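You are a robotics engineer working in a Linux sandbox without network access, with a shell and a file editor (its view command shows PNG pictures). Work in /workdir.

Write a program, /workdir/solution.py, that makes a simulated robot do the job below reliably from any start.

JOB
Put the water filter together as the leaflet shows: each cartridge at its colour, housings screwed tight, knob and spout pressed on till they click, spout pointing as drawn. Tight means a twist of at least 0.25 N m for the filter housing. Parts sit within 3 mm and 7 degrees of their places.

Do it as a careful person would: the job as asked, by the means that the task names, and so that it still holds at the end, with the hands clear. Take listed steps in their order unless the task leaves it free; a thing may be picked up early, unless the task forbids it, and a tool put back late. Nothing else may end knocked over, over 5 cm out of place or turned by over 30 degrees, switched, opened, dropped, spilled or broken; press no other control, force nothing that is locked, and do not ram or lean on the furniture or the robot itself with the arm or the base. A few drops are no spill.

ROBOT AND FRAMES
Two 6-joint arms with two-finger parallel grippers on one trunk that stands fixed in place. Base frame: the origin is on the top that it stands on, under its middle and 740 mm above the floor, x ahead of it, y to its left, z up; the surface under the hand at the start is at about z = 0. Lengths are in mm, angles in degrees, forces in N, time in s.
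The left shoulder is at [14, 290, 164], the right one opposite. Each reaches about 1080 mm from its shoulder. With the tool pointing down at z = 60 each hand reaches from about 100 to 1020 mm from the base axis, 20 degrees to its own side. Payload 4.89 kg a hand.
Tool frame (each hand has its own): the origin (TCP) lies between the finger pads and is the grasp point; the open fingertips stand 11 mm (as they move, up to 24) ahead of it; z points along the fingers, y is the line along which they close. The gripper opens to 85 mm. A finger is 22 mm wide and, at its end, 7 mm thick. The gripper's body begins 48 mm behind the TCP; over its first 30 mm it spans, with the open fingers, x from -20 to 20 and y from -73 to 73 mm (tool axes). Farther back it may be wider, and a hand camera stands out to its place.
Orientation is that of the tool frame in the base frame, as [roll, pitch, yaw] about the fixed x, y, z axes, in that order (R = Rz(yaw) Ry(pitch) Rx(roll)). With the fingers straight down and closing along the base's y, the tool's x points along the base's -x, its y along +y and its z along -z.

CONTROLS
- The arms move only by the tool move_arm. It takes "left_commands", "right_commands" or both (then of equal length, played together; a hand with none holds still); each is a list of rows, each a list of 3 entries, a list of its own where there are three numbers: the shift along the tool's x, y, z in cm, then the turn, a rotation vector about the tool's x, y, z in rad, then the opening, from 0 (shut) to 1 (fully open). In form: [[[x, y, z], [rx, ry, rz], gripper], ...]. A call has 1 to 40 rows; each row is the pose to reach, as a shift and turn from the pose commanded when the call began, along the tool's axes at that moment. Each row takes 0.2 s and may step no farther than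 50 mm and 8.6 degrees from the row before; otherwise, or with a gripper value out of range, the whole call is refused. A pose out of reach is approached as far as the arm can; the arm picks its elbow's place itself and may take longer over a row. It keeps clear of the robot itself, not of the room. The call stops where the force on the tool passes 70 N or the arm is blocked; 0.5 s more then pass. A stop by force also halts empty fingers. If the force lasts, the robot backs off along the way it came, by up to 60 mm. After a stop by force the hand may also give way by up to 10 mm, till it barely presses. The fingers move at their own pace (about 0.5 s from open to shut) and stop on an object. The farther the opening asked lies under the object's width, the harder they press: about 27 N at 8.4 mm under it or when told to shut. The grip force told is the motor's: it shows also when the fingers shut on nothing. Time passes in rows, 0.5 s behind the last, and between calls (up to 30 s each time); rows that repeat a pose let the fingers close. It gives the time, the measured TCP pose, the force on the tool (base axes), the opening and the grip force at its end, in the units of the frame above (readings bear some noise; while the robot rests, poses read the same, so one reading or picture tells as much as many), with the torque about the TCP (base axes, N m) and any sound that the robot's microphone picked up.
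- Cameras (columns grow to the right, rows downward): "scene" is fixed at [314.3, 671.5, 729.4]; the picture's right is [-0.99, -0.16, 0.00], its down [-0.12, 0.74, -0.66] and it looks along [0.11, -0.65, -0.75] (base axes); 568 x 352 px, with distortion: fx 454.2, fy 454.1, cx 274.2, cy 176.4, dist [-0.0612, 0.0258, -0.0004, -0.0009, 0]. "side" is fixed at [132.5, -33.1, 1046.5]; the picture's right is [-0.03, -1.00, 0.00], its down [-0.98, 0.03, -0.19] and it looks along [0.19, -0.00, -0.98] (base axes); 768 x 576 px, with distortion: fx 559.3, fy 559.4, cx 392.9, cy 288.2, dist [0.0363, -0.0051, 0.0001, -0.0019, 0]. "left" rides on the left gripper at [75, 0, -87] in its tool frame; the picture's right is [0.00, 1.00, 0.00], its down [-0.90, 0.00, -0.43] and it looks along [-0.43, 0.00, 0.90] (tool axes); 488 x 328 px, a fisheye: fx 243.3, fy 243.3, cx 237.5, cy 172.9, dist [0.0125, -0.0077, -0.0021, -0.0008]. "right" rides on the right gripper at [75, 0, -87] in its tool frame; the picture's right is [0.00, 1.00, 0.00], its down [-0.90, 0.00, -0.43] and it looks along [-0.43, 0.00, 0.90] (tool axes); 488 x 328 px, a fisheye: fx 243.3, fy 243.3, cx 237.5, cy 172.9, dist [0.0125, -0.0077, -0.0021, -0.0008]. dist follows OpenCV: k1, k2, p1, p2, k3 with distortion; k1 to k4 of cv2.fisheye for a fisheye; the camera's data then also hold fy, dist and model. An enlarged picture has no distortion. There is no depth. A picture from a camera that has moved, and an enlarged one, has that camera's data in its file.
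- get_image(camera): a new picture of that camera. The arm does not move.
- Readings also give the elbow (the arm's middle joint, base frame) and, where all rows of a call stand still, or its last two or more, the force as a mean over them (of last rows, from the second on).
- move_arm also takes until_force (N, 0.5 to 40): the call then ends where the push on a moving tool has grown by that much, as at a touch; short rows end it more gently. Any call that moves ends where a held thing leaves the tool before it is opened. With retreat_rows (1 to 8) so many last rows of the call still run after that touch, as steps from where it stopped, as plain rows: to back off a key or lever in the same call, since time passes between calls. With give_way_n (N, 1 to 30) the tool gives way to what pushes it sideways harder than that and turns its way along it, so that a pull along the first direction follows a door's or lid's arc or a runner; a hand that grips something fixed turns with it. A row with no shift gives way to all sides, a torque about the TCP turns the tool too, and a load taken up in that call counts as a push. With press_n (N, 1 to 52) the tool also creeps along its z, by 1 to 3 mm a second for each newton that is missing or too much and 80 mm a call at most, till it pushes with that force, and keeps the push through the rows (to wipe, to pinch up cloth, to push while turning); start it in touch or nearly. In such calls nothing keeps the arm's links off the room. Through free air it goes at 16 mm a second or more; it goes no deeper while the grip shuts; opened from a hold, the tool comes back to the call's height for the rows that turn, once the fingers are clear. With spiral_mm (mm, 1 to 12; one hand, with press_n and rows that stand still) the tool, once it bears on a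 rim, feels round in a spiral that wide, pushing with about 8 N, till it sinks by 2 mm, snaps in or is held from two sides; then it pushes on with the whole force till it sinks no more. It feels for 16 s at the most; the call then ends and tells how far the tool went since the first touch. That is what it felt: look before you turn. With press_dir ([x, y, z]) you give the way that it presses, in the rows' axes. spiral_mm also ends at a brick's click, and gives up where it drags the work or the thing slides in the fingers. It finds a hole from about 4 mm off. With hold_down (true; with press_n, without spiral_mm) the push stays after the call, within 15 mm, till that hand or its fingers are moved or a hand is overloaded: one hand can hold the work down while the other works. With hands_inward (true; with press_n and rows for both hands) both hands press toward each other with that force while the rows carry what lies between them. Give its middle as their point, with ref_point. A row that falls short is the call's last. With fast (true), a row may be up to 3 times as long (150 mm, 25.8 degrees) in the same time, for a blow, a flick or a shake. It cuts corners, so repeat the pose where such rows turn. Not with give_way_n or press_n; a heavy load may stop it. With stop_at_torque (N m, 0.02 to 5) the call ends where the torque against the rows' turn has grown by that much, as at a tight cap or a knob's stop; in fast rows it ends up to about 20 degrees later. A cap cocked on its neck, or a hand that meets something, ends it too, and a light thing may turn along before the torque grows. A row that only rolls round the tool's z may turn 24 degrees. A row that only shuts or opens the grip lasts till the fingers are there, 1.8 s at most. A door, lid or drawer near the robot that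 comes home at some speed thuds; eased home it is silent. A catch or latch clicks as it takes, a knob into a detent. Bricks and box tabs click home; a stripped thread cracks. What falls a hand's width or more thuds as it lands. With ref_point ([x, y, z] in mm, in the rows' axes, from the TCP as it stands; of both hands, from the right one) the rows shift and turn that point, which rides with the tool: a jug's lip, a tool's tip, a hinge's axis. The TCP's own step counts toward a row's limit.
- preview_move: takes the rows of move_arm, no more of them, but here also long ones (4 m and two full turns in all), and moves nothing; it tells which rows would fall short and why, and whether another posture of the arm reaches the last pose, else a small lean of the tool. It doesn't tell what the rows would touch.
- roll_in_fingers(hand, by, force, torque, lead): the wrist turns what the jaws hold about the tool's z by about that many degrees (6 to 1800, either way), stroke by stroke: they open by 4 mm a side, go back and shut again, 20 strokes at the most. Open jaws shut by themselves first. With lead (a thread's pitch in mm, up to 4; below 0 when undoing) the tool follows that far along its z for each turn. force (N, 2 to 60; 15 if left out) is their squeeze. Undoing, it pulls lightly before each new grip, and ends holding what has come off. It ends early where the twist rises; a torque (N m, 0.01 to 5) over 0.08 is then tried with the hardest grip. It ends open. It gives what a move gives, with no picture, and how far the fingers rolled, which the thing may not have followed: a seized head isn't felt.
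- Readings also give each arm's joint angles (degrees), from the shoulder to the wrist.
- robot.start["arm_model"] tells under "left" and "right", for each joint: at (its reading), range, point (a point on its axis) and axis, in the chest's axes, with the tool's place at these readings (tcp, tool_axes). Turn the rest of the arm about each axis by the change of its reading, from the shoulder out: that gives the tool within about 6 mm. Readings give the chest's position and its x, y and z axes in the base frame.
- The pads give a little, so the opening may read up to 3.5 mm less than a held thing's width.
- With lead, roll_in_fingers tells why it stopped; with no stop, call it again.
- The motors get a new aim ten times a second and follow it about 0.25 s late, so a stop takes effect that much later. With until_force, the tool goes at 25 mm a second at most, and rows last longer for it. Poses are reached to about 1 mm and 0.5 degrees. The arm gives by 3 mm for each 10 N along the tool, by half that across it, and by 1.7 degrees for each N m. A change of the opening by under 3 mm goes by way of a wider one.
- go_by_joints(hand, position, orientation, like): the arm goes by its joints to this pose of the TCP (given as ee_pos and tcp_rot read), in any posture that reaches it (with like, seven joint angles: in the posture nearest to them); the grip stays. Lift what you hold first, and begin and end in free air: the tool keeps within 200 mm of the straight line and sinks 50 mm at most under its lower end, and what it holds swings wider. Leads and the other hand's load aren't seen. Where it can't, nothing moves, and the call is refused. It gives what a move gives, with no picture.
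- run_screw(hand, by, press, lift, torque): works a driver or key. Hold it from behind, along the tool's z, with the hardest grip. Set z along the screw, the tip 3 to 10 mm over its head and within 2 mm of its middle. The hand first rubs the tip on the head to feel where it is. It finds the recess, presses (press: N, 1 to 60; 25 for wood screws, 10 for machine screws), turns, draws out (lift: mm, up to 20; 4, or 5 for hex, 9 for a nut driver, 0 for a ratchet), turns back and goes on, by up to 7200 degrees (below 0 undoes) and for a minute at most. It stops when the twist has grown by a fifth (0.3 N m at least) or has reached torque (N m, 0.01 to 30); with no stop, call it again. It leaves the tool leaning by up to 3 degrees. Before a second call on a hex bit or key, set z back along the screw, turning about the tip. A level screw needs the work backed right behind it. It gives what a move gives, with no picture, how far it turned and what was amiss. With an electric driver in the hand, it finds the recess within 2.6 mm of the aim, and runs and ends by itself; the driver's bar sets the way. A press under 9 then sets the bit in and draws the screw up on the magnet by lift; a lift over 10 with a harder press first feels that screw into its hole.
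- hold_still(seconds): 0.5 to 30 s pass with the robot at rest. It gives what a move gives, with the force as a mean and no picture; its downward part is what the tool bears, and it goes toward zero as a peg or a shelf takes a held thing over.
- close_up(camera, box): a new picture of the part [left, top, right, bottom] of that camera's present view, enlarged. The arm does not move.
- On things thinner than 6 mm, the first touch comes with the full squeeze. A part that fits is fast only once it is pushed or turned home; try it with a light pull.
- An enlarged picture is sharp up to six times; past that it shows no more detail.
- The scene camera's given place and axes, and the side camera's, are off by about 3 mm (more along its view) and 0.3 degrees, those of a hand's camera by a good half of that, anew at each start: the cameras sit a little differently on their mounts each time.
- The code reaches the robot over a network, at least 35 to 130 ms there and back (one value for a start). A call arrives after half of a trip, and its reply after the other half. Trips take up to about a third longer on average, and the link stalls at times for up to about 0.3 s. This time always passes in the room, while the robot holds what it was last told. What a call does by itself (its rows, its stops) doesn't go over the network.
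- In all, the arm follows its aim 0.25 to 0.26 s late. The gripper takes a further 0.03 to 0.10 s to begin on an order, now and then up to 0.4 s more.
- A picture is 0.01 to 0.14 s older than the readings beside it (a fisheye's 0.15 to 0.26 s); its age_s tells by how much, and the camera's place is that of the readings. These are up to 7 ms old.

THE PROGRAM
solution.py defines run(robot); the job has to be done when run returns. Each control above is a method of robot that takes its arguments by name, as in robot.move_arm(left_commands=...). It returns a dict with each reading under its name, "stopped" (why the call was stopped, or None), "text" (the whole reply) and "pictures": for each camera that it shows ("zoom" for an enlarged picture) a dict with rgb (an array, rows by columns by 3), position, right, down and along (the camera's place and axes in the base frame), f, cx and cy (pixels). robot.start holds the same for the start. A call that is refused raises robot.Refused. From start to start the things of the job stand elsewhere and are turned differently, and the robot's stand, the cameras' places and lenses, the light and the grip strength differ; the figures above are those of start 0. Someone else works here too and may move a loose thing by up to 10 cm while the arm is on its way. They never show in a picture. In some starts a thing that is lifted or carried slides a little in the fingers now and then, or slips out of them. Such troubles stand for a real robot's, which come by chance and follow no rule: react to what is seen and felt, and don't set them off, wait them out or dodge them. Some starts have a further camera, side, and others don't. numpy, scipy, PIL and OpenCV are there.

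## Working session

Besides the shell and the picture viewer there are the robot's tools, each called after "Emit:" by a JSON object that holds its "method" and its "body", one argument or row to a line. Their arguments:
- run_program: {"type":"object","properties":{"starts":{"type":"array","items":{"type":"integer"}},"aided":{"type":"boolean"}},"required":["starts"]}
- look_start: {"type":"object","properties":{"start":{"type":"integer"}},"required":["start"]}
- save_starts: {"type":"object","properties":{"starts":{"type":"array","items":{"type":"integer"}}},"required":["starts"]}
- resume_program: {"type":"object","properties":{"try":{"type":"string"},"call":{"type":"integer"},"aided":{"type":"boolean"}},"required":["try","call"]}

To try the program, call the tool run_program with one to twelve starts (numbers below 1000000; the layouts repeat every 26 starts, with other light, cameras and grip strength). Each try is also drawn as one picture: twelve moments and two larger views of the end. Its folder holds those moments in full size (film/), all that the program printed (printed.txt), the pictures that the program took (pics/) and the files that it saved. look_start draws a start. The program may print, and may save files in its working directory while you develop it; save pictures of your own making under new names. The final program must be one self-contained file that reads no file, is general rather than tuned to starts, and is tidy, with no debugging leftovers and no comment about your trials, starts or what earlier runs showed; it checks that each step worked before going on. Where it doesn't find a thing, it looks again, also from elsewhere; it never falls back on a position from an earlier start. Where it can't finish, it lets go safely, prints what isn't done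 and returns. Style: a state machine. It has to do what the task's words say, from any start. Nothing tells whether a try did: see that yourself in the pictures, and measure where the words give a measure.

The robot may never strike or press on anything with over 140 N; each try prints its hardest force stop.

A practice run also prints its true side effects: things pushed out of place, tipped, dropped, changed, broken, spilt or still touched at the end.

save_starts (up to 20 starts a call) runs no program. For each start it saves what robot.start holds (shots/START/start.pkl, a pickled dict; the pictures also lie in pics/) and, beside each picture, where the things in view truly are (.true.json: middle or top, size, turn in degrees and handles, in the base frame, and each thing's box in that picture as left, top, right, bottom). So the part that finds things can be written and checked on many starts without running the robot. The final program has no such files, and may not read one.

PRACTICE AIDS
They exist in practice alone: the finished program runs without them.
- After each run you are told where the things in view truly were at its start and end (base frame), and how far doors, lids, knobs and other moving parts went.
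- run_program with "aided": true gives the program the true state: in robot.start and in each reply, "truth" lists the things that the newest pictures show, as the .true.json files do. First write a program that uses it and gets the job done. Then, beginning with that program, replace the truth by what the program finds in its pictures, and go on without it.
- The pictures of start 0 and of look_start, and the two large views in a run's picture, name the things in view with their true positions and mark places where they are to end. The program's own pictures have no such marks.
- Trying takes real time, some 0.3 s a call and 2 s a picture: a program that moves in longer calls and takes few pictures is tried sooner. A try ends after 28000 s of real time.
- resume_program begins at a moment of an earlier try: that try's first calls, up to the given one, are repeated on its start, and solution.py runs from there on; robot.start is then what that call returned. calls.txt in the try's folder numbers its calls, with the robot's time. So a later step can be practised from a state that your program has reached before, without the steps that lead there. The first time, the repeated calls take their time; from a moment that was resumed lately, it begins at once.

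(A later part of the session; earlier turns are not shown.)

```bash
cd /workdir && wc -l src/*.py && cat src/a_head.py src/b_kin.py src/c_parts.py
```

```text
  174 src/a_head.py
  117 src/b_kin.py
  113 src/c_parts.py
  372 src/d_vision.py
  114 src/e_scene.py
  232 src/f_arm.py
   85 src/g_plan.py
  345 src/h_job.py
 1552 total
"""Assemble the water filter: seals, cartridges, housings, knob and spout, in the leaflet's order.

Everything is located with the hand cameras, by fitting the outlines of the known parts to the
pictures. A small planner chooses the arm and the grasp, and a state machine takes one part at a
time from finding it to checking its seat. Lengths are in mm, angles in degrees.
"""
import re
from dataclasses import dataclass
from enum import Enum, auto
from functools import cached_property
from itertools import islice, permutations, product, takewhile

import cv2
import numpy as np
from scipy.ndimage import gaussian_filter1d
from scipy.spatial.transform import Rotation

# ---------------------------------------------------------------------------------------------
# Geometry
# ---------------------------------------------------------------------------------------------

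X, Y, UP = np.eye(3)
TOOL_DOWN = np.diag([-1.0, 1.0, -1.0])


def vec(*values):
    return np.array(values, float)


def norm(v):
    return np.sqrt(np.einsum("...i,...i", v, v))


def unit(v):
    return v / np.maximum(norm(v), 1e-9)[..., None]


def turn(axis, degrees):
    return Rotation.from_rotvec(np.radians(degrees) * axis).as_matrix()


def turn_vector(matrix):
    return Rotation.from_matrix(matrix).as_rotvec()


def turn_angle(matrix):
    return np.degrees(norm(turn_vector(matrix)))


def turn_onto(a, b):
    """The smallest rotation that takes direction a to direction b."""
    axis = np.cross(a, b)
    angle = np.degrees(np.arctan2(norm(axis), a @ b))
    return turn(unit(axis) if norm(axis) > 1e-9 else X, angle)


def heading(v):
    return np.degrees(np.arctan2(v[1], v[0]))


def wrap(degrees):
    return (degrees + 180) % 360 - 180


def circle(radius, z, count=48):
    a = np.linspace(0, 2 * np.pi, count, endpoint=False)
    return np.stack([radius * np.cos(a), radius * np.sin(a), np.full(count, z)], axis=1)


def corners(xs, ys, zs):
    return np.array(list(product(xs, ys, zs)), float)


class Pose:
    """A frame: its origin p and its axes, the columns of R."""

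    def __init__(self, p=(0, 0, 0), R=np.eye(3)):
        self.p, self.R = np.array(p, float), R

    def __matmul__(self, other):
        return Pose(self(other.p), self.R @ other.R)

    def __call__(self, points):
        return np.asarray(points) @ self.R.T + self.p

    def inverse(self):
        return Pose(-self.R.T @ self.p, self.R.T)

    def shifted(self, shift):
        return Pose(self.p + shift, self.R)

    def raised(self, height):
        return self.shifted(height * UP)

    @property
    def axis(self):
        return self.R[:, 2]

    @property
    def tilt(self):
        return np.degrees(np.arccos(np.clip(self.R[2, 2], -1, 1)))


def nudge(values):
    """The pose for a shift and a rotation vector in degrees."""
    return Pose(values[:3], Rotation.from_rotvec(np.radians(values[3:])).as_matrix())


def upright(point, yaw=0):
    return Pose(point, turn(UP, yaw))


def tool_pose(point, yaw, lean=0):
    """The tool pointing down, leaning about its closing line and then turned about the vertical."""
    return Pose(point, turn(UP, yaw) @ turn(Y, -lean) @ TOOL_DOWN)


class Solid:
    """A box (three half sizes) or a cylinder (radius and half length) about a pose.

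    Its hull, the points that make up its outline, may be given where it has rounded edges.
    """

    def __init__(self, pose, half, colour=None, hull=None):
        self.pose, self.half, self.colour = pose, vec(*half), colour
        if hull is None and len(half) == 2:
            hull = np.r_[circle(half[0], -half[1]), circle(half[0], half[1])]
        self.hull = pose(corners(*np.outer(half, (-1, 1))) if hull is None else hull)

    def distance(self, points):
        d = np.abs(self.pose.inverse()(points))
        if len(self.half) == 2:
            d = np.stack([np.hypot(d[..., 0], d[..., 1]), d[..., 2]], axis=-1)
        d = d - self.half
        return norm(np.maximum(d, 0)) + np.minimum(d.max(axis=-1), 0)

    def hides(self, eye, points, margin):
        """Which points lie behind the solid, grown by a margin, as seen from the eye."""
        local, half = self.pose.inverse(), self.half + margin
        start = local(eye)
        way = local(points) - start + 1e-9
        flat = slice(0, 3) if len(half) == 3 else slice(-1, None)
        ends = np.stack([(sign * half[flat] - start[flat]) / way[:, flat] for sign in (-1, 1)])
        enter, leave = ends.min(axis=0).max(axis=1), ends.max(axis=0).min(axis=1)
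        if len(half) == 2:
            square = (way[:, :2] ** 2).sum(axis=1)
            nearest = -(way[:, :2] @ start[:2]) / square
            inside = nearest ** 2 - (start[:2] @ start[:2] - half[0] ** 2) / square
            chord = np.sign(inside) * np.sqrt(np.abs(inside))
            enter, leave = np.maximum(enter, nearest - chord), np.minimum(leave, nearest + chord)
        return (enter < leave) & (leave > 0) & (enter < 1)


def rod(a, b, radius, colour=None):
    a, b = vec(*a), vec(*b)
    return Solid(Pose((a + b) / 2, turn_onto(UP, unit(b - a))), (radius, norm(b - a) / 2), colour)


def post(bottom, top, radius, colour=None, at=(0, 0), taper=(0, 0)):
    """An upright cylinder, whose top tapers over a height and by a width."""
    half = (top - bottom) / 2
    hull = np.r_[circle(radius, -half), circle(radius, half - taper[0]), circle(radius - taper[1], half)]
    return Solid(Pose((*at, bottom + half)), (radius, half), colour, hull)


def slab(length, width, height, colour=None, rounding=0):
    """A box on the table, with rounded edges."""
    half = vec(length, width, height) / 2
    ball = np.concatenate([circle(np.cos(a), np.sin(a), 16) for a in np.radians(np.arange(-75, 76, 15))])
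    hull = np.sign(ball + 1e-6) * (half - rounding) + rounding * ball
    hull = np.r_[hull, np.sign(ball - 1e-6) * (half - rounding) + rounding * ball]
    return Solid(Pose((0, 0, half[2])), half, colour, hull)


# ---------------------------------------------------------------------------------------------
# The robot's shape
# ---------------------------------------------------------------------------------------------

SHOULDER_Z, UPPER_ARM, FOREARM, WRIST_SIDE, WRIST_LINK, TOOL_LENGTH = 164, 425, 392, 134, 100, 242
JOINT_LOW = vec(-168, -93, 8, -64, 22, -171)
JOINT_HIGH = vec(168, 110, 162, 271, 158, 171)
FULL_GAP = 85
CAMERA = Pose((75, 0, -87), turn(Y, -25.55) @ turn(UP, 90))
MAST = [post(0, 46, 50), Solid(Pose((-28, 0, 96)), (102, 28, 15)), rod((-7, 0, 50), (-195, 0, 930), 22)]
ARM_FEET = [post(0, 100, 80, at=(60, y)) for y in (420, -420)]


def fingertip(gap):
    """How far the fingertips stand ahead of the TCP."""
    return np.sqrt(57.2 ** 2 - (gap / 2 - 5) ** 2) - 32.6


def hand_spheres(gap):
    """The gripper and its camera as rows of x, y, z and radius, in the tool frame."""
    half, tip = gap / 2, fingertip(gap)
    finger = [(x, half + 3.5, tip - 3.5, 3.5) for x in (-8, 0, 8)]
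    finger += [(x, half + 5, tip - 12, 5.5) for x in (-6, 6)]
    finger += [(x, half + 7, tip - back, 7.5) for x in (-4.5, 4.5) for back in (22, 33)]
    finger += [(x, half + out, tip - 50, 12) for x in (-6, 6) for out in (8, 22)]
    finger += [(x, 39 + half / 2, tip - 68, 15) for x in (-5, 5)]
    finger += [(x, 22 + half / 2, tip - 66, 15) for x in (-7, 7)]
    finger += [(x, 54 + half / 8, tip - 88, 16) for x in (-5, 5)]
    finger += [(0, 12, -70, 23), (0, 32, -72, 23), (0, 28, -92, 23)]
    body = [(0, 0, z, 41) for z in (-125, -155, -185)]
    body += [(-42, 0, -100, 23), (55, 0, -112, 14), (82, 0, -97, 24)]
    return np.array(finger + [(x, -y, z, r) for x, y, z, r in finger] + body)


class Kinematics:
    """One arm's joints and links. The left arm is the mirror image of the right one."""

    def __init__(self, side, base):
        self.mirror = vec(1, 1 if side == "right" else -1, 1)
        self.base = vec(base[0], base[1], 0)

    def joints(self, pose):
        """The elbow-up joint angles for a tool pose, or None where it is out of reach."""
        R = pose.R * np.outer(self.mirror, self.mirror)
        wrist = self.mirror * (pose.p - self.base) - TOOL_LENGTH * R[:, 2]
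        radius = np.hypot(wrist[0], wrist[1])
        if radius <= WRIST_SIDE:
            return None
        pan = np.arctan2(wrist[1], wrist[0]) - np.arcsin(WRIST_SIDE / radius)
        out, side = vec(np.cos(pan), np.sin(pan), 0), vec(-np.sin(pan), np.cos(pan), 0)
        link = unit(np.cross(R[:, 2], side))
        ahead, above = (wrist - WRIST_LINK * link) @ out, wrist[2] - WRIST_LINK * link[2] - SHOULDER_Z
        cosine = (ahead ** 2 + above ** 2 - UPPER_ARM ** 2 - FOREARM ** 2) / (2 * UPPER_ARM * FOREARM)
        if abs(cosine) > 1:
            return None
        elbow = np.arccos(cosine)
        lift = np.arctan2(ahead, above) - np.arctan2(FOREARM * np.sin(elbow), UPPER_ARM + FOREARM * cosine)
        roll = np.arctan2(R[:, 2] @ np.cross(R[:, 0], link), -link @ R[:, 0])
        return np.degrees([pan, lift, elbow, lift + elbow + np.arctan2(link[2], link @ out),
                           np.arccos(R[:, 2] @ side), roll])

    def reach(self, pose):
        """Like joints, but also None where a joint would be near its end."""
        q = self.joints(pose)
        return q if q is not None and np.all((q > JOINT_LOW) & (q < JOINT_HIGH)) else None

    def chain(self, qs):
        """For rows of joint angles: the axes and joints of the arm, and the tool's place and axes."""
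        pan, lift, elbow, pitch, swing, roll = np.radians(np.atleast_2d(qs)).T[:, :, None]
        out, side = np.cos(pan) * X + np.sin(pan) * Y, np.cos(pan) * Y - np.sin(pan) * X
        bend, slope = lift + elbow, pitch - lift - elbow
        joint2 = SHOULDER_Z * UP + 0 * out
        joint3 = joint2 + UPPER_ARM * (np.sin(lift) * out + np.cos(lift) * UP)
        joint4 = joint3 + FOREARM * (np.sin(bend) * out + np.cos(bend) * UP)
        link = np.cos(slope) * out + np.sin(slope) * UP
        z = np.cos(swing) * side + np.sin(swing) * np.cross(side, link)
        x = -np.cos(roll) * link - np.sin(roll) * np.cross(z, link)
        m = self.mirror
        side, link, x, z = m * side, m * link, m * x, m * z
        joints = [self.base + m * joint for joint in (joint2, joint3, joint4)]
        tcp = joints[2] + WRIST_SIDE * side + WRIST_LINK * link + TOOL_LENGTH * z
        return side, link, joints, tcp, np.stack([x, np.cross(z, x), z], axis=-1)

    def poses(self, qs):
        return [Pose(p, R) for p, R in zip(*self.chain(qs)[3:])]

    def spheres(self, qs, hand):
        """Centres and radii of spheres that fill the arm's groups of links, for rows of joint angles."""
        side, link, (shoulder, elbow, wrist), tcp, R = self.chain(qs)
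        corner = wrist + WRIST_SIDE * side

        def row(a, b, radius, count):
            return [(a + (b - a) * t, radius) for t in np.linspace(0, 1, count)]

        def group(items):
            return np.stack([c for c, _ in items], axis=1), np.array([r for _, r in items], float)

        return {
            "shoulder": group([(shoulder - 160 * UP, 80)] + row(shoulder - 110 * UP, shoulder + 10 * UP, 66, 4)
                              + row(shoulder + 50 * side, shoulder + 158 * side, 60, 4)),
            "upper arm": group(row(shoulder + 138 * side, elbow + 138 * side, 52, 11)
                               + row(elbow + 27 * side, elbow + 147 * side, 58, 4)),
            "forearm": group(row(elbow + 7 * side, wrist + 7 * side, 42, 11)
                             + row(wrist - 13 * side, wrist + 70 * side, 42, 3)),
            "wrist": group(row(corner - 10 * link, corner + 60 * link, 42, 3)
                           + row(tcp - 262 * R[..., 2], tcp - 215 * R[..., 2], 42, 2)),
            "hand": (tcp[:, None] + np.einsum("nij,kj->nki", R, hand[:, :3]), hand[:, 3]),
        }


def sphere_gap(a, b):
    """The least distance between two groups of spheres, for each row of joint angles."""
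    (ca, ra), (cb, rb) = a, b
    squares = (ca ** 2).sum(-1)[:, :, None] + (cb ** 2).sum(-1)[:, None] - 2 * ca @ cb.transpose(0, 2, 1)
    return (np.sqrt(np.maximum(squares, 0)) - ra[:, None] - rb).min(axis=(1, 2))


# ---------------------------------------------------------------------------------------------
# The things on the table. Each has its origin in the middle of its foot, with z up.
# ---------------------------------------------------------------------------------------------

@dataclass(eq=False)
class Kind:
    name: str
    solids: list
    hole: Solid = None  # through which the table shows
    width: float = 0    # between the pads
    pinch: tuple = ()   # the point at which it is held
    depth: float = 0    # how far the fingertips reach past that point
    seat: float = 0     # height of its foot when it is home
    entry: float = 0    # height of the rim that its foot has to pass on the way there
    push: float = 0     # the force that takes it there, in N

    @property
    def colour(self):
        return self.solids[0].colour

    @property
    def least_score(self):
        """How well a part has to match a picture; thin ones stand out less."""
        return 0.15 if self.colour in ("red", "chrome") else 0.33

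    @cached_property
    def box(self):
        points = np.concatenate([solid.hull for solid in self.solids])
        return Solid(Pose((points.min(axis=0) + points.max(axis=0)) / 2), np.ptp(points, axis=0) / 2)

    @cached_property
    def height(self):
        return self.box.hull[:, 2].max()

    @cached_property
    def skin(self):
        """Points on the surface and along the axes of a thing made of cylinders."""
        return np.concatenate([solid.pose(np.r_[circle(solid.half[0], z, 8 if solid.half[0] > 7 else 0), [z * UP]])
                               for solid in self.solids
                               for z in np.linspace(-solid.half[1], solid.half[1], 2 + int(solid.half[1] / 12))])


def gooseneck():
    bend = np.radians(np.linspace(0, 180, 9))
    line = [(0, 0, 52)] + [(31 - 31 * np.cos(a), 0, 126 + 31 * np.sin(a)) for a in bend] + [(62, 0, 109)]
    return [rod(a, b, 5, "chrome") for a, b in zip(line, line[1:])]


# On the base, x runs from the inlet to the tap and y to the rear.
NECKS = [(-120, 0), (-35, 0), (50, 0)]
STEM, SOCKET = (138, -28), (138, 24)
LABELS = [Solid(Pose((x, -52, 16.5)), (35, 0.5, 8.5)) for x, _ in NECKS]
BASE = Kind("base", [slab(339.5, 105, 31.5, "white", 6), *LABELS,
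                     *(post(31, 47, 23, at=neck) for neck in NECKS),
                     *(post(47, 63, 6.4, "grey", neck, taper=(3.5, 2)) for neck in NECKS),
                     post(35, 47.5, 4.4, "yellow", STEM, taper=(1.5, 1.5)), post(31, 35, 11.5, at=STEM),
                     post(31, 59, 11.5, at=SOCKET), rod((-140, 52, 16), (-140, 69, 16), 7)])
LEAFLET = Kind("leaflet", [Solid(Pose((0, 0, 0), turn(X, 59)) @ Pose((0, 157, -75)), (211, 157, 75))])
BOARD = Kind("seal board", [slab(230, 70, 12, "brown"), slab(220, 36, 18)])
HOLDER = Kind("spout holder", [slab(80, 80, 12, "brown"), post(12, 46, 15, "brown")])
SPOUT_IN_HOLDER = 20

# The arms keep out of where the cameras have not searched: at first the whole rear of the table,
# then all that lies far to the sides of the base or behind its leaflet.
UNSEEN = Kind("rear of the table", [Solid(Pose((600, 0, 0)), (300, 800, 275))])
SURROUNDINGS = Kind("surroundings", [Solid(Pose((-850, 200, 0)), (300, 330, 140)),
                                     Solid(Pose((850, 200, 0)), (300, 330, 140)),
                                     Solid(Pose((0, 680, 0)), (1200, 300, 1200))])

SEAL = Kind("seal", [post(0, 4, 28, "red")], hole=post(1.9, 2.1, 23.5),
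            width=56, pinch=(0, 0, 3), depth=6.5, seat=31.5, entry=47, push=3)
CARTRIDGES = [Kind(f"{colour} cartridge", [post(0, 90, 18, colour)],
                   width=36, pinch=(0, 0, 74), depth=14, seat=47, entry=63, push=6)
              for colour in ("yellow", "black", "green")]
HOUSING = Kind("housing", [post(0, 12, 27, "blue"), post(12, 87, 25), post(87, 117, 27.2, "blue")], hole=post(11.9, 12.1, 24),
               width=55, pinch=(0, 0, 102), depth=15, seat=34.6, entry=47, push=8)
KNOB = Kind("knob", [post(0, 24, 13, "black")],
            width=26, pinch=(0, 0, 15), depth=9, seat=35, entry=48, push=15)
SPOUT = Kind("spout", [post(26, 48, 10.5, "chrome"), post(0, 26, 6, "chrome"), *gooseneck()],
             width=10, pinch=(5, 0, 142), depth=24, seat=33, entry=59, push=15)


@dataclass(eq=False)
class Thing:
    kind: Kind
    pose: Pose

    @property
    def middle(self):
        return self.pose(self.kind.height / 2 * UP)

    @property
    def skin(self):
        return self.pose(self.kind.skin)

    @property
    def is_lying(self):
        return self.pose.tilt > 45

    def distance(self, points):
        """How far points are from the thing; for those that are far off, how far at least."""
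        local = self.pose.inverse()(points)
        distances = self.kind.box.distance(local)
        near = distances < 80
        if near.any():
            distances[near] = np.min([solid.distance(local[near]) for solid in self.kind.solids], axis=0)
        return distances

    def hides(self, eye, points, margin):
        local = self.pose.inverse()
        return np.any([solid.hides(local(eye), local(points), margin) for solid in self.kind.solids], axis=0)
```

```bash
cd /workdir && cat src/d_vision.py src/e_scene.py
```

```text
# ---------------------------------------------------------------------------------------------
# Seeing
# ---------------------------------------------------------------------------------------------

TABLE_AREA = vec(-100, -560), vec(760, 680)
FISHEYE_CIRCLE = 268


def ramp(values, low, high):
    return np.clip((values - low) / (high - low), 0, 1)


def sample(image, pixels):
    pixels = np.asarray(pixels, np.float32)
    return cv2.remap(image, pixels[..., 0], pixels[..., 1], cv2.INTER_LINEAR, borderMode=cv2.BORDER_REPLICATE)


def paint(mask, polygon, value=1):
    cv2.fillPoly(mask, [np.round(np.clip(polygon, -5000, 5000) * 16).astype(np.int32)], value, shift=4)


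def tool_of(picture):
    """Where the tool was when its camera took a picture."""
    axes = Rotation.from_matrix(np.transpose([picture[name] for name in ("right", "down", "along")]))
    return Pose(picture["position"], axes.as_matrix()) @ CAMERA.inverse()


class View:
    """A hand camera's picture, with the place from which it was taken."""

    def __init__(self, picture, tool, mount, robot_spheres, cast=None):
        self.tool, self.mount = tool, mount
        self.rgb = picture["rgb"].astype(np.float32)
        self.size = vec(*self.rgb.shape[1::-1])
        self.focal, self.centre = picture["f"], vec(picture["cx"], picture["cy"]) - 0.5
        self.is_fisheye = picture.get("model") == "fisheye"
        self.angles = np.linspace(0, 1.5, 1500)
        powers = self.angles[:, None] ** vec(1, 3, 5, 7, 9)
        self.radii = powers @ vec(1, *picture["dist"]) if self.is_fisheye else np.tan(self.angles)
        self.radii = np.maximum.accumulate(self.radii)
        self.blind = self.robot_mask(robot_spheres)
        self.light = np.log(cv2.GaussianBlur(self.rgb, (0, 0), 0.6) + 4)
        self.cast = self.table_colour() if cast is None else cast
        self.shades = {}

    @property
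    def pose(self):
        return self.tool @ self.mount

    def pixels(self, points):
        """Where points given in the camera's frame appear."""
        aside = np.maximum(np.hypot(points[..., 0], points[..., 1]), 1e-9)
        radius = np.interp(np.arctan2(aside, points[..., 2]), self.angles, self.radii)
        return self.centre + self.focal * (radius / aside)[..., None] * points[..., :2]

    def project(self, points):
        return self.pixels(self.pose.inverse()(points))

    def onto(self, pixels, height):
        """The points at this height that the pixels show."""
        flat = (pixels - self.centre) / self.focal
        angle = np.interp(norm(flat), self.radii, self.angles)[..., None]
        ray = np.concatenate([np.sin(angle) * unit(flat), np.cos(angle)], axis=-1) @ self.pose.R.T
        return self.pose.p + ray * ((height - self.pose.p[2]) / np.minimum(ray[..., 2:], -0.01))

    def scale(self, point):
        """Pixels per mm at a point."""
        return self.focal / norm(point - self.pose.p)

    def shows(self, pixels):
        within = np.clip(pixels, 2, self.size - 3)
        column, row = np.moveaxis(within.round().astype(int), -1, 0)
        return np.all(within == pixels, axis=-1) & (self.blind[row, column] == 0)

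    def robot_mask(self, spheres):
        """Where the robot, or the lens's rim, covers the table."""
        mask = np.zeros(self.rgb.shape[:2], np.uint8)
        if self.is_fisheye:
            mask = cv2.circle(mask + 1, tuple(self.centre.round().astype(int)), FISHEYE_CIRCLE, 0, -1)
        for centre, radius in zip(self.pose.inverse()(spheres[:, :3]), spheres[:, 3]):
            distance = norm(centre)
            if centre[2] > 0.3 * distance and distance > 1.6 * radius:
                rim = circle(radius, np.sqrt(distance ** 2 - radius ** 2), 20)
                paint(mask, self.pixels(rim @ turn_onto(UP, centre / distance).T))
        for solid in MAST:
            paint(mask, self.silhouette(solid, Pose()))
        return mask

    def table_colour(self):
        """The table's red and blue against its green, which tells the colour of the light."""
        pixels = self.project(corners(np.linspace(130, 480, 30), np.linspace(-330, 480, 40), [0]))
        light = sample(self.light, pixels[None, self.shows(pixels)])[0]
        return np.median(light[:, ::2] - light[:, 1:2], axis=0)

    def shade(self, colour):
        """How much each pixel looks like this colour: 0 for not at all, 1 for clearly."""
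        if colour not in self.shades:
            self.shades[colour] = self.new_shade(colour).astype(np.float32)
        return self.shades[colour]

    def new_shade(self, colour):
        bright = self.light.mean(axis=2)
        usual = np.median(bright[self.blind == 0])
        red, blue = np.moveaxis(self.light[..., ::2] - self.light[..., 1:2] - self.cast, 2, 0)
        if colour == "black":
            span = int(min(self.focal * 80 / self.pose.p[2], 300))
            seen = np.where(self.blind, usual, bright)
            around = cv2.morphologyEx(seen, cv2.MORPH_CLOSE, np.ones((span, span), np.uint8))
            return ramp(around - bright, 0.15, 0.75) * ramp(np.hypot(red - 0.09, blue + 0.06), 0.32, 0.16)
        if colour == "chrome":
            span = int(min(self.focal * 45 / self.pose.p[2], 100)) | 1
            around = np.log(cv2.medianBlur(self.rgb.astype(np.uint8), span) + 4.0)
            return ramp(norm(self.light - around), 0.04, 0.25)
        if colour == "red":
            return ramp(np.expm1(red) * np.exp(self.light[..., 1] - usual), 0.15, 0.55) * ramp(red + blue, -0.1, 0.1)
        if colour == "brown":
            return ramp(red, 0.14, 0.32) * ramp(-blue - red, 0.2, 0.05)
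        if colour == "yellow":
            return ramp(-blue - np.abs(red), 0.05, 0.3)
        if colour == "green":
            return ramp(np.minimum(-red, -blue), 0.1, 0.3)
        if colour == "blue":
            return ramp(blue - red, 0.1, 0.45) * ramp(blue, 0, 0.1)
        return 2 * bright + 3 * (red - blue) if colour == "white" else -2 * bright

    def outline(self, solid, placed, spacing=4):
        """Points along the outline of a solid, whose frame is `placed` in the camera's frame."""
        facing = Pose(R=turn_onto(UP, unit(placed(solid.pose.p)))).inverse()
        points = facing(placed(solid.hull))
        flat = points[:, :2] / np.maximum(points[:, 2:], 1)
        order = cv2.convexHull(flat.astype(np.float32), returnPoints=False).ravel()
        loop = solid.hull[np.r_[order, order[0]]]
        way = np.r_[0, np.cumsum(norm(np.diff(self.pixels(placed(loop)), axis=0)) + 1e-6)]
        stops = np.linspace(0, way[-1], int(np.clip(way[-1] / spacing, 16, 240)), endpoint=False)
        points, onward = (np.stack([np.interp(stops + step, way, column, period=way[-1]) for column in loop.T], 1)
                          for step in (0, 0.5))
        along = unit(self.pixels(placed(onward)) - self.pixels(placed(points)))
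        return points, along[:, ::-1] * (1, -1)

    def silhouette(self, solid, pose):
        placed = self.pose.inverse() @ pose
        return self.pixels(placed(self.outline(solid, placed, 3)[0]))

    def edges(self, pixels, normals, colour, reach):
        """Along each normal: how far out the part's edge lies, and how clear it is (0 to 1)."""
        blur = 0.9 if self.is_fisheye else 1.5
        steps = np.arange(-np.ceil(reach + 3 * blur), np.ceil(reach + 3 * blur) + 0.1, 0.5)
        lines = pixels[:, None] + steps[:, None] * normals[:, None]
        contrast = norm(gaussian_filter1d(sample(self.rgb, lines), 1.6 * blur, axis=1, order=1)) * 5 * blur
        if colour == "chrome":
            fall = contrast / 70
        else:
            fall = -gaussian_filter1d(sample(self.shade(colour), lines), 2 * blur, axis=1, order=1) * 6 * blur
        liking = np.tanh(fall) * np.exp(-0.5 * (steps / reach) ** 2) * (np.abs(steps) <= reach) * self.shows(lines)
        rows, rough = np.arange(len(pixels)), liking.argmax(axis=1)
        close = np.abs(steps - steps[rough, None]) <= 1.2 * blur
        best = np.clip((contrast * close).argmax(axis=1), 1, len(steps) - 2)
        before, peak, after = (contrast[rows, best + i] for i in (-1, 0, 1))
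        between = np.clip((after - before) / np.maximum(2 * (2 * peak - before - after), 1e-6), -1, 1)
        return steps[best] + 0.5 * between, ramp(fall[rows, rough], 0.08, 0.45) * (liking[rows, rough] > 0)


@dataclass
class Fit:
    pose: Pose
    mount: Pose
    support: float  # the share of the outline that lies on edges, in the direction where it is least


def visible_outline(view, kind, placed, others, spacing):
    """The coloured outline of a thing, without what the robot or other things hide."""
    eye, in_room = placed.inverse().p, view.pose @ placed
    for solid in kind.solids:
        if solid.colour is None:
            continue
        points, normals = view.outline(solid, placed, spacing)
        pixels = view.pixels(placed(points))
        free = view.shows(pixels) & view.shows(pixels + 2 * normals)
        nearer = points + 3 * unit(eye - points)
        for piece in kind.solids:
            if piece is not solid:
                free &= ~piece.hides(eye, points - 8 * unit(eye - points) if piece.colour == solid.colour else nearer, 0)
        for thing in others:
            free &= ~thing.hides(view.pose.p, in_room(points + 9 * unit(eye - points)), 2)
        if free.any():
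            yield solid.colour, points[free], pixels[free], normals[free]


def fit(views, thing, spread, reach, others=(), held=False, mount_spread=(0,) * 6):
    """Move a thing, and if asked the camera's mount, until its outline lies on the pictures' edges.

    `spread` tells how far it may shift and turn: about its middle along the base's axes or, when
    it is held, about the TCP along the tool's. The first search for edges goes `reach` mm wide.
    """
    pivot = Pose() if held else Pose(thing.middle)
    scale = vec(*spread, *mount_spread)
    active = np.eye(12)[scale > 0] * scale

    def poses(x):
        values = x @ active
        return pivot @ nudge(values[:6]) @ pivot.inverse() @ thing.pose, views[0].mount @ nudge(values[6:])

    def placed(view, pose, mount):
        return (mount if held else view.tool @ mount).inverse() @ pose

    def find_marks(x, reach):
        for view in views:
            here = placed(view, *poses(x))
            density = view.focal / norm(here(thing.kind.height / 2 * UP))
            for colour, points, pixels, normals in visible_outline(view, thing.kind, here, others,
                                                                   3 if view.is_fisheye else 6):
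                offsets, clarity = view.edges(pixels, normals, colour, max(reach * density, 2))
                yield view, points, pixels + offsets[:, None] * normals, normals, clarity, max(0.6, 0.2 * density)

    def misses(x):
        now = poses(x)
        return np.concatenate([((view.pixels(placed(view, *now)(points)) - found) * normals).sum(axis=1) / noise
                               for view, points, found, normals, _, noise in marks])

    x = np.zeros(len(active))
    for width in (reach, reach / 2, reach / 4, 0.8):
        marks = list(find_marks(x, width))
        if not marks:
            return Fit(thing.pose, views[0].mount, 0)
        clarity = np.concatenate([mark[4] for mark in marks])
        slopes = np.stack([misses(x + 0.01 * e) - misses(x - 0.01 * e) for e in np.eye(len(x))], axis=1) / 0.02
        for slack in (2 + width, 1.5 + width / 2, 1.5 + width / 4, 1.5):
            miss = misses(x)
            weight = 0.25 * clarity / (1 + (miss / slack) ** 2) ** 2
            information = slopes.T @ (slopes * weight[:, None]) + np.eye(len(x))
            x = x - np.linalg.solve(information, slopes.T @ (weight * miss) + x)
    borne = (np.abs(misses(x)) < 2) * clarity
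    facing = np.concatenate([mark[3] for mark in marks]) @ circle(1, 0, 12)[:6, :2].T
    weights = facing ** 4 + 0.03
    return Fit(*poses(x), float(np.min(borne @ weights / (weights.sum(axis=0) + 1))))


def find_plate(view, colour, length, width, height, yaws, sides=(1, 1, 1, 1), others=()):
    """The level rectangle at this height whose edges stand out best, and their share that shows.

    `sides` weighs its front, rear, left and right edge.
    """
    cell, size, best = 3, 440, (-1, None)
    middle = np.r_[np.mean(TABLE_AREA, axis=0), height]
    steps = cell * (np.arange(size) - size / 2)
    grid = middle + np.stack(np.meshgrid(steps, steps, [0]), axis=-1)[:, :, 0]
    pixels = view.project(grid)
    free = view.shows(pixels) & np.all((grid[..., :2] > TABLE_AREA[0]) & (grid[..., :2] < TABLE_AREA[1]), axis=-1)
    for thing in others:
        free &= thing.distance(grid) > 12
    plan = cv2.GaussianBlur(sample(view.shade(colour), pixels), (0, 0), 0.8)
    rises = np.stack([cv2.Sobel(plan, cv2.CV_32F, *order) / 2 * free for order in ((1, 0), (0, 1))], axis=-1)
    half_length, half_width = round(length / 2 / cell), round(width / 2 / cell)
    for yaw in yaws:
        spin = cv2.getRotationMatrix2D((size / 2, size / 2), float(yaw), 1)
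        turned = cv2.warpAffine(rises, spin, (size, size)) @ turn(UP, yaw)[:2, :2].astype(np.float32)
        ends, flanks = np.moveaxis(turned / (norm(turned)[..., None] + 0.15), 2, 0)
        ends, flanks = (cv2.boxFilter(image ** 3, -1, box, normalize=False, borderType=cv2.BORDER_CONSTANT)
                        for image, box in ((ends, (1, 2 * half_width + 1)), (flanks, (2 * half_length + 1, 1))))
        score = (sides[0] * np.roll(flanks, half_width, 0) - sides[1] * np.roll(flanks, -half_width, 0)
                 + sides[2] * np.roll(ends, half_length, 1) - sides[3] * np.roll(ends, -half_length, 1))
        score /= 2 * np.dot(sides, (half_length, half_length, half_width, half_width))
        row, column = np.unravel_index(score.argmax(), score.shape)
        if score[row, column] > best[0]:
            place = upright(middle * (1, 1, 0), yaw)((steps[column], steps[row], 0))
            best = score[row, column], upright(place, yaw)
    return best


def postures(kind, may_lie):
    """The ways in which a part can rest on the table."""
    yield Pose()
    if may_lie and kind is not SEAL:
        lying = Pose((0, 0, kind.width / 2), turn(Y, 90))
        yield from (upright((0, 0, 0), yaw) @ lying for yaw in range(0, 360 if kind is HOUSING else 180, 15))


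def match(view, thing, free, reach):
    """Slide a part to where its colour fills its silhouette and stops there; also tell how well.

    Only the pixels that are `free` count.
    """
    kind = thing.kind
    shapes = [view.silhouette(solid, thing.pose) for solid in kind.solids]
    density = view.scale(thing.middle)
    band, slide = int(np.clip(4 * density, 2, 6)), int(reach * density)
    low = np.floor(np.concatenate(shapes).min(axis=0)).astype(int) - band - 1
    high = np.ceil(np.concatenate(shapes).max(axis=0)).astype(int) + band + 2
    regions = np.zeros((len(shapes), *(high - low)[::-1]), np.uint8)
    for region, shape in zip(regions, shapes):
        paint(region, shape - low)
    if kind.hole:
        paint(regions[0], view.silhouette(kind.hole, thing.pose) - low, 0)
    whole = regions.max(axis=0)
    weighed = [(0.25, regions[0]), (0.75, regions[2])] if kind is HOUSING else [(1, whole)]
    around = cv2.dilate(whole, cv2.getStructuringElement(cv2.MORPH_ELLIPSE, (2 * band + 1,) * 2))
    weighed.append((-1, around > np.max([region for _, region in weighed], axis=0)))
    crop = np.float32([[1, 0, slide - low[0]], [0, 1, slide - low[1]]]), tuple(high - low + 2 * slide)
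    shade, free = (cv2.warpAffine(image, *crop) for image in (view.shade(kind.colour) * free, free))

    def mean(region):
        total, count = (cv2.matchTemplate(image, np.float32(region), cv2.TM_CCORR) for image in (shade, free))
        return total / np.maximum(count, 0.6 * region.sum() + 1)

    score = sum(weight * mean(region) for weight, region in weighed)
    shift = vec(*np.unravel_index(score.argmax(), score.shape))[::-1] - slide
    moved = view.onto(view.project(thing.middle) + shift, thing.middle[2]) - thing.middle
    return float(score.max()), Thing(kind, thing.pose.shifted(moved))


def uncovered(view, kind, others):
    """The pixels where a part of this kind could show and not be confused with another thing."""
    covered = cv2.dilate(view.blind, np.ones((11, 11) if kind.colour in ("black", "chrome") else (1, 1), np.uint8))
    for thing in others:
        if thing.kind.colour == "white":
            solids = thing.kind.solids[1:]
        else:
            is_dark = thing.kind in (BOARD, HOLDER) and kind.colour == "black"
            solids = thing.kind.solids if is_dark or thing.kind.width else []
        for solid in solids:
            paint(covered, view.silhouette(solid, thing.pose))
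    return np.float32(covered == 0)


def is_possible(view, part, others):
    """Whether a part could be at this place and be seen there."""
    middle = part.middle
    if np.any(middle[:2] < TABLE_AREA[0]) or np.any(middle[:2] > TABLE_AREA[1]):
        return False
    if any(solid.distance(part.skin).min() < -6 for solid in MAST + ARM_FEET):
        return False
    return not any(thing.distance(part.skin).min() < -6 or norm(thing.middle - middle) < thing.kind.width / 2
                   or thing.kind is LEAFLET and thing.hides(view.pose.p, middle[None], 0)[0] for thing in others)


def resting_height(point, others):
    """The height of the base, the board or the table under a point."""
    for thing in others:
        under = thing.kind.solids[0].distance(thing.pose.inverse()(point) * (1, 1, 0)) < 3
        if under and (thing.kind is BOARD or thing.kind.colour == "white"):
            return BOARD.height if thing.kind is BOARD else SEAL.seat
    return 0


def find_parts(view, kind, others, may_lie):
    """The places where a picture seems to show a loose part of this kind."""
    free = uncovered(view, kind, others)
    size = kind.width * view.focal / max(view.pose.p[2], 100)
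    blurred = cv2.GaussianBlur(view.shade(kind.colour) * free, (0, 0), size / (10 if kind is SEAL else 4))
    peaks = np.argwhere((blurred == cv2.dilate(blurred, np.ones((int(size / 2) | 1,) * 2))) & (blurred > 0.08))
    peaks = peaks[np.argsort(-blurred[tuple(peaks.T)]), ::-1]
    mark = kind.solids[-1].pose.p
    points = view.onto(peaks, mark[2])
    wanted = np.all((points[:, :2] > TABLE_AREA[0]) & (points[:, :2] < TABLE_AREA[1]), axis=1)
    for thing in others:
        if thing.kind in (LEAFLET, SURROUNDINGS):
            wanted &= ~thing.hides(view.pose.p, points, -10)
    found = []
    for peak in peaks[wanted][:20]:
        floor = resting_height(view.onto(peak, 25), others) * UP
        guesses = []
        for posture in postures(kind, may_lie):
            pose = posture.shifted(floor)
            pose = pose.shifted(view.onto(peak, pose(mark)[2]) - pose(mark))
            guesses.append(match(view, Thing(kind, pose), free, 0.7 * kind.width))
            if guesses[0][0] < 0.08:
                break
        for _, guess in {guesses[0], max(guesses, key=lambda guess: guess[0])}:
            found.append(match(view, guess, free, 8))
    return [part for score, part in found if score > kind.least_score and is_possible(view, part, others)]


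class Scene:
    """What is known to stand on the table. The parts that are home count as pieces of the base."""

    def __init__(self):
        self.base = self.leaflet = self.board = self.holder = None
        self.bounds = Thing(UNSEEN, Pose())
        self.loose = []
        self.mirages = []   # what was taken for a part, but was not there at a closer look
        self.upset = False  # whether a part may have fallen over

    @property
    def things(self):
        fixed = (self.bounds, self.base, self.leaflet, self.board, self.holder)
        return [thing for thing in fixed if thing] + self.loose

    def others(self, thing):
        return [other for other in self.things if other is not thing]

    def parts(self, kind):
        return [part for part in self.loose if part.kind is kind]

    def mount(self, part, spot):
        """Make a part that is home a piece of the base."""
        self.loose.remove(part)
        seat = Pose((*spot, part.kind.seat))
        pieces = [Solid(seat @ solid.pose, solid.half) for solid in part.kind.solids]
        self.base.kind = Kind(BASE.name, self.base.kind.solids + pieces)

    def find_stand(self, views, kind, known, held=()):
        """The base, the board or the holder: checked where it was, or else searched for."""
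        others = self.loose + list(held)
        length, width, height = 2 * kind.solids[0].half

        def refined(view, pose, reach):
            return fit([view], Thing(kind, pose), vec(1, 1, 0, 0, 0, 100 / length) * reach / 2, reach, others)

        fits = [refined(view, known.pose, 6) for view in views if known]
        if all(found.support < 0.55 for found in fits):
            avoided = [thing for thing in (self.base, self.board, self.holder, self.bounds)
                       if thing and thing is not known and thing.kind is not UNSEEN]
            for view in views:
                score, pose = find_plate(view, kind.colour, length, width, min(height, 27), range(-90, 90, 3),
                                         others=avoided)
                fits += [refined(view, pose @ upright((0, 0, 0), yaw), 8) for yaw in (0, 180) if score > 0.3]
        best = max(fits, key=lambda found: found.support, default=None)
        return Thing(kind, best.pose) if best and best.support > 0.35 else None

    def find_base(self, views, held=()):
        base = self.find_stand(views, self.base.kind if self.base else BASE, self.base, held)
        if base and not self.base:
            self.bounds = Thing(SURROUNDINGS, base.pose)
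        self.base = base or self.base
        return base is not None

    def find_leaflet(self, views):
        yaws = heading(self.base.pose.R[:, 0]) + np.arange(-30, 31, 3)
        score, pose = max((find_plate(view, "white", 420, 0, 0, yaws, (1, 0, 0, 0), [self.base, self.bounds])
                           for view in views), key=lambda found: found[0])
        if score > 0.35:
            self.leaflet = Thing(LEAFLET, pose)

    def find_supports(self, views):
        self.board = self.find_stand(views, BOARD, self.board) or self.board
        self.holder = self.find_stand(views, HOLDER, self.holder) or self.holder

    def score(self, views, part, others):
        """How well a part matches the pictures in which it should be plain to see; None if there are none."""
        scores = []
        for view in views:
            free, pixels = uncovered(view, part.kind, others), view.project(part.skin)
            if np.mean(view.shows(pixels) * sample(free, pixels[None])[0]) > 0.6:
                scores.append(match(view, part, free, 7)[0])
        return np.mean(scores) - 0.1 * part.is_lying if scores else None

    def search(self, views, kind, count, instead=None):
        """The likeliest parts of a kind that are not known yet, at most so many."""
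        others = self.others(instead)
        if kind is SPOUT:
            foot = self.holder and self.holder.pose.p + SPOUT_IN_HOLDER * UP
            guesses = [(views[0], Thing(SPOUT, upright(foot, yaw))) for yaw in range(0, 360, 6) if self.holder]
        else:
            guesses = [(view, part) for view in views for part in find_parts(view, kind, others, self.upset)]
        scored = [(self.score(views, part, others) or kind.least_score, view, part) for view, part in guesses
                  if not any(mirage.kind is kind and norm(mirage.middle - part.middle) < 15 for mirage in self.mirages)]
        found = []
        for score, view, part in sorted(scored, key=lambda item: -item[0]):
            if len(found) < count and score >= kind.least_score and is_possible(view, part, found):
                found.append(part)
        return found

    def follow(self, views):
        """Keep up with the loose parts that have been moved."""
        for part in self.loose:
            score = self.score(views, part, self.others(part))
            if score is not None and score < part.kind.least_score:
                for found in self.search(views, part.kind, 1, instead=part):
                    part.pose = found.pose

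    def complete(self, views, kinds):
        """Look for the parts that are wanted and not known; the black ones last, as they are easily mistaken."""
        for kind in sorted(dict.fromkeys(kinds), key=lambda kind: kind.colour == "black"):
            lacking = kinds.count(kind) - len(self.parts(kind))
            if lacking > 0:
                self.loose += self.search(views, kind, lacking)
        return all(len(self.parts(kind)) >= kinds.count(kind) for kind in kinds)

    def read_labels(self, view):
        """The cartridges in the order of the colours on the base's front."""
        patch = corners(np.linspace(-30, 30, 21), [0], (-6, -4, 4, 6))
        pixels = [view.project((self.base.pose @ label.pose)(patch))[None] for label in LABELS]
        return max(permutations(CARTRIDGES), key=lambda kinds: sum(
            sample(view.shade(kind.colour), at).mean() for kind, at in zip(kinds, pixels)))
```

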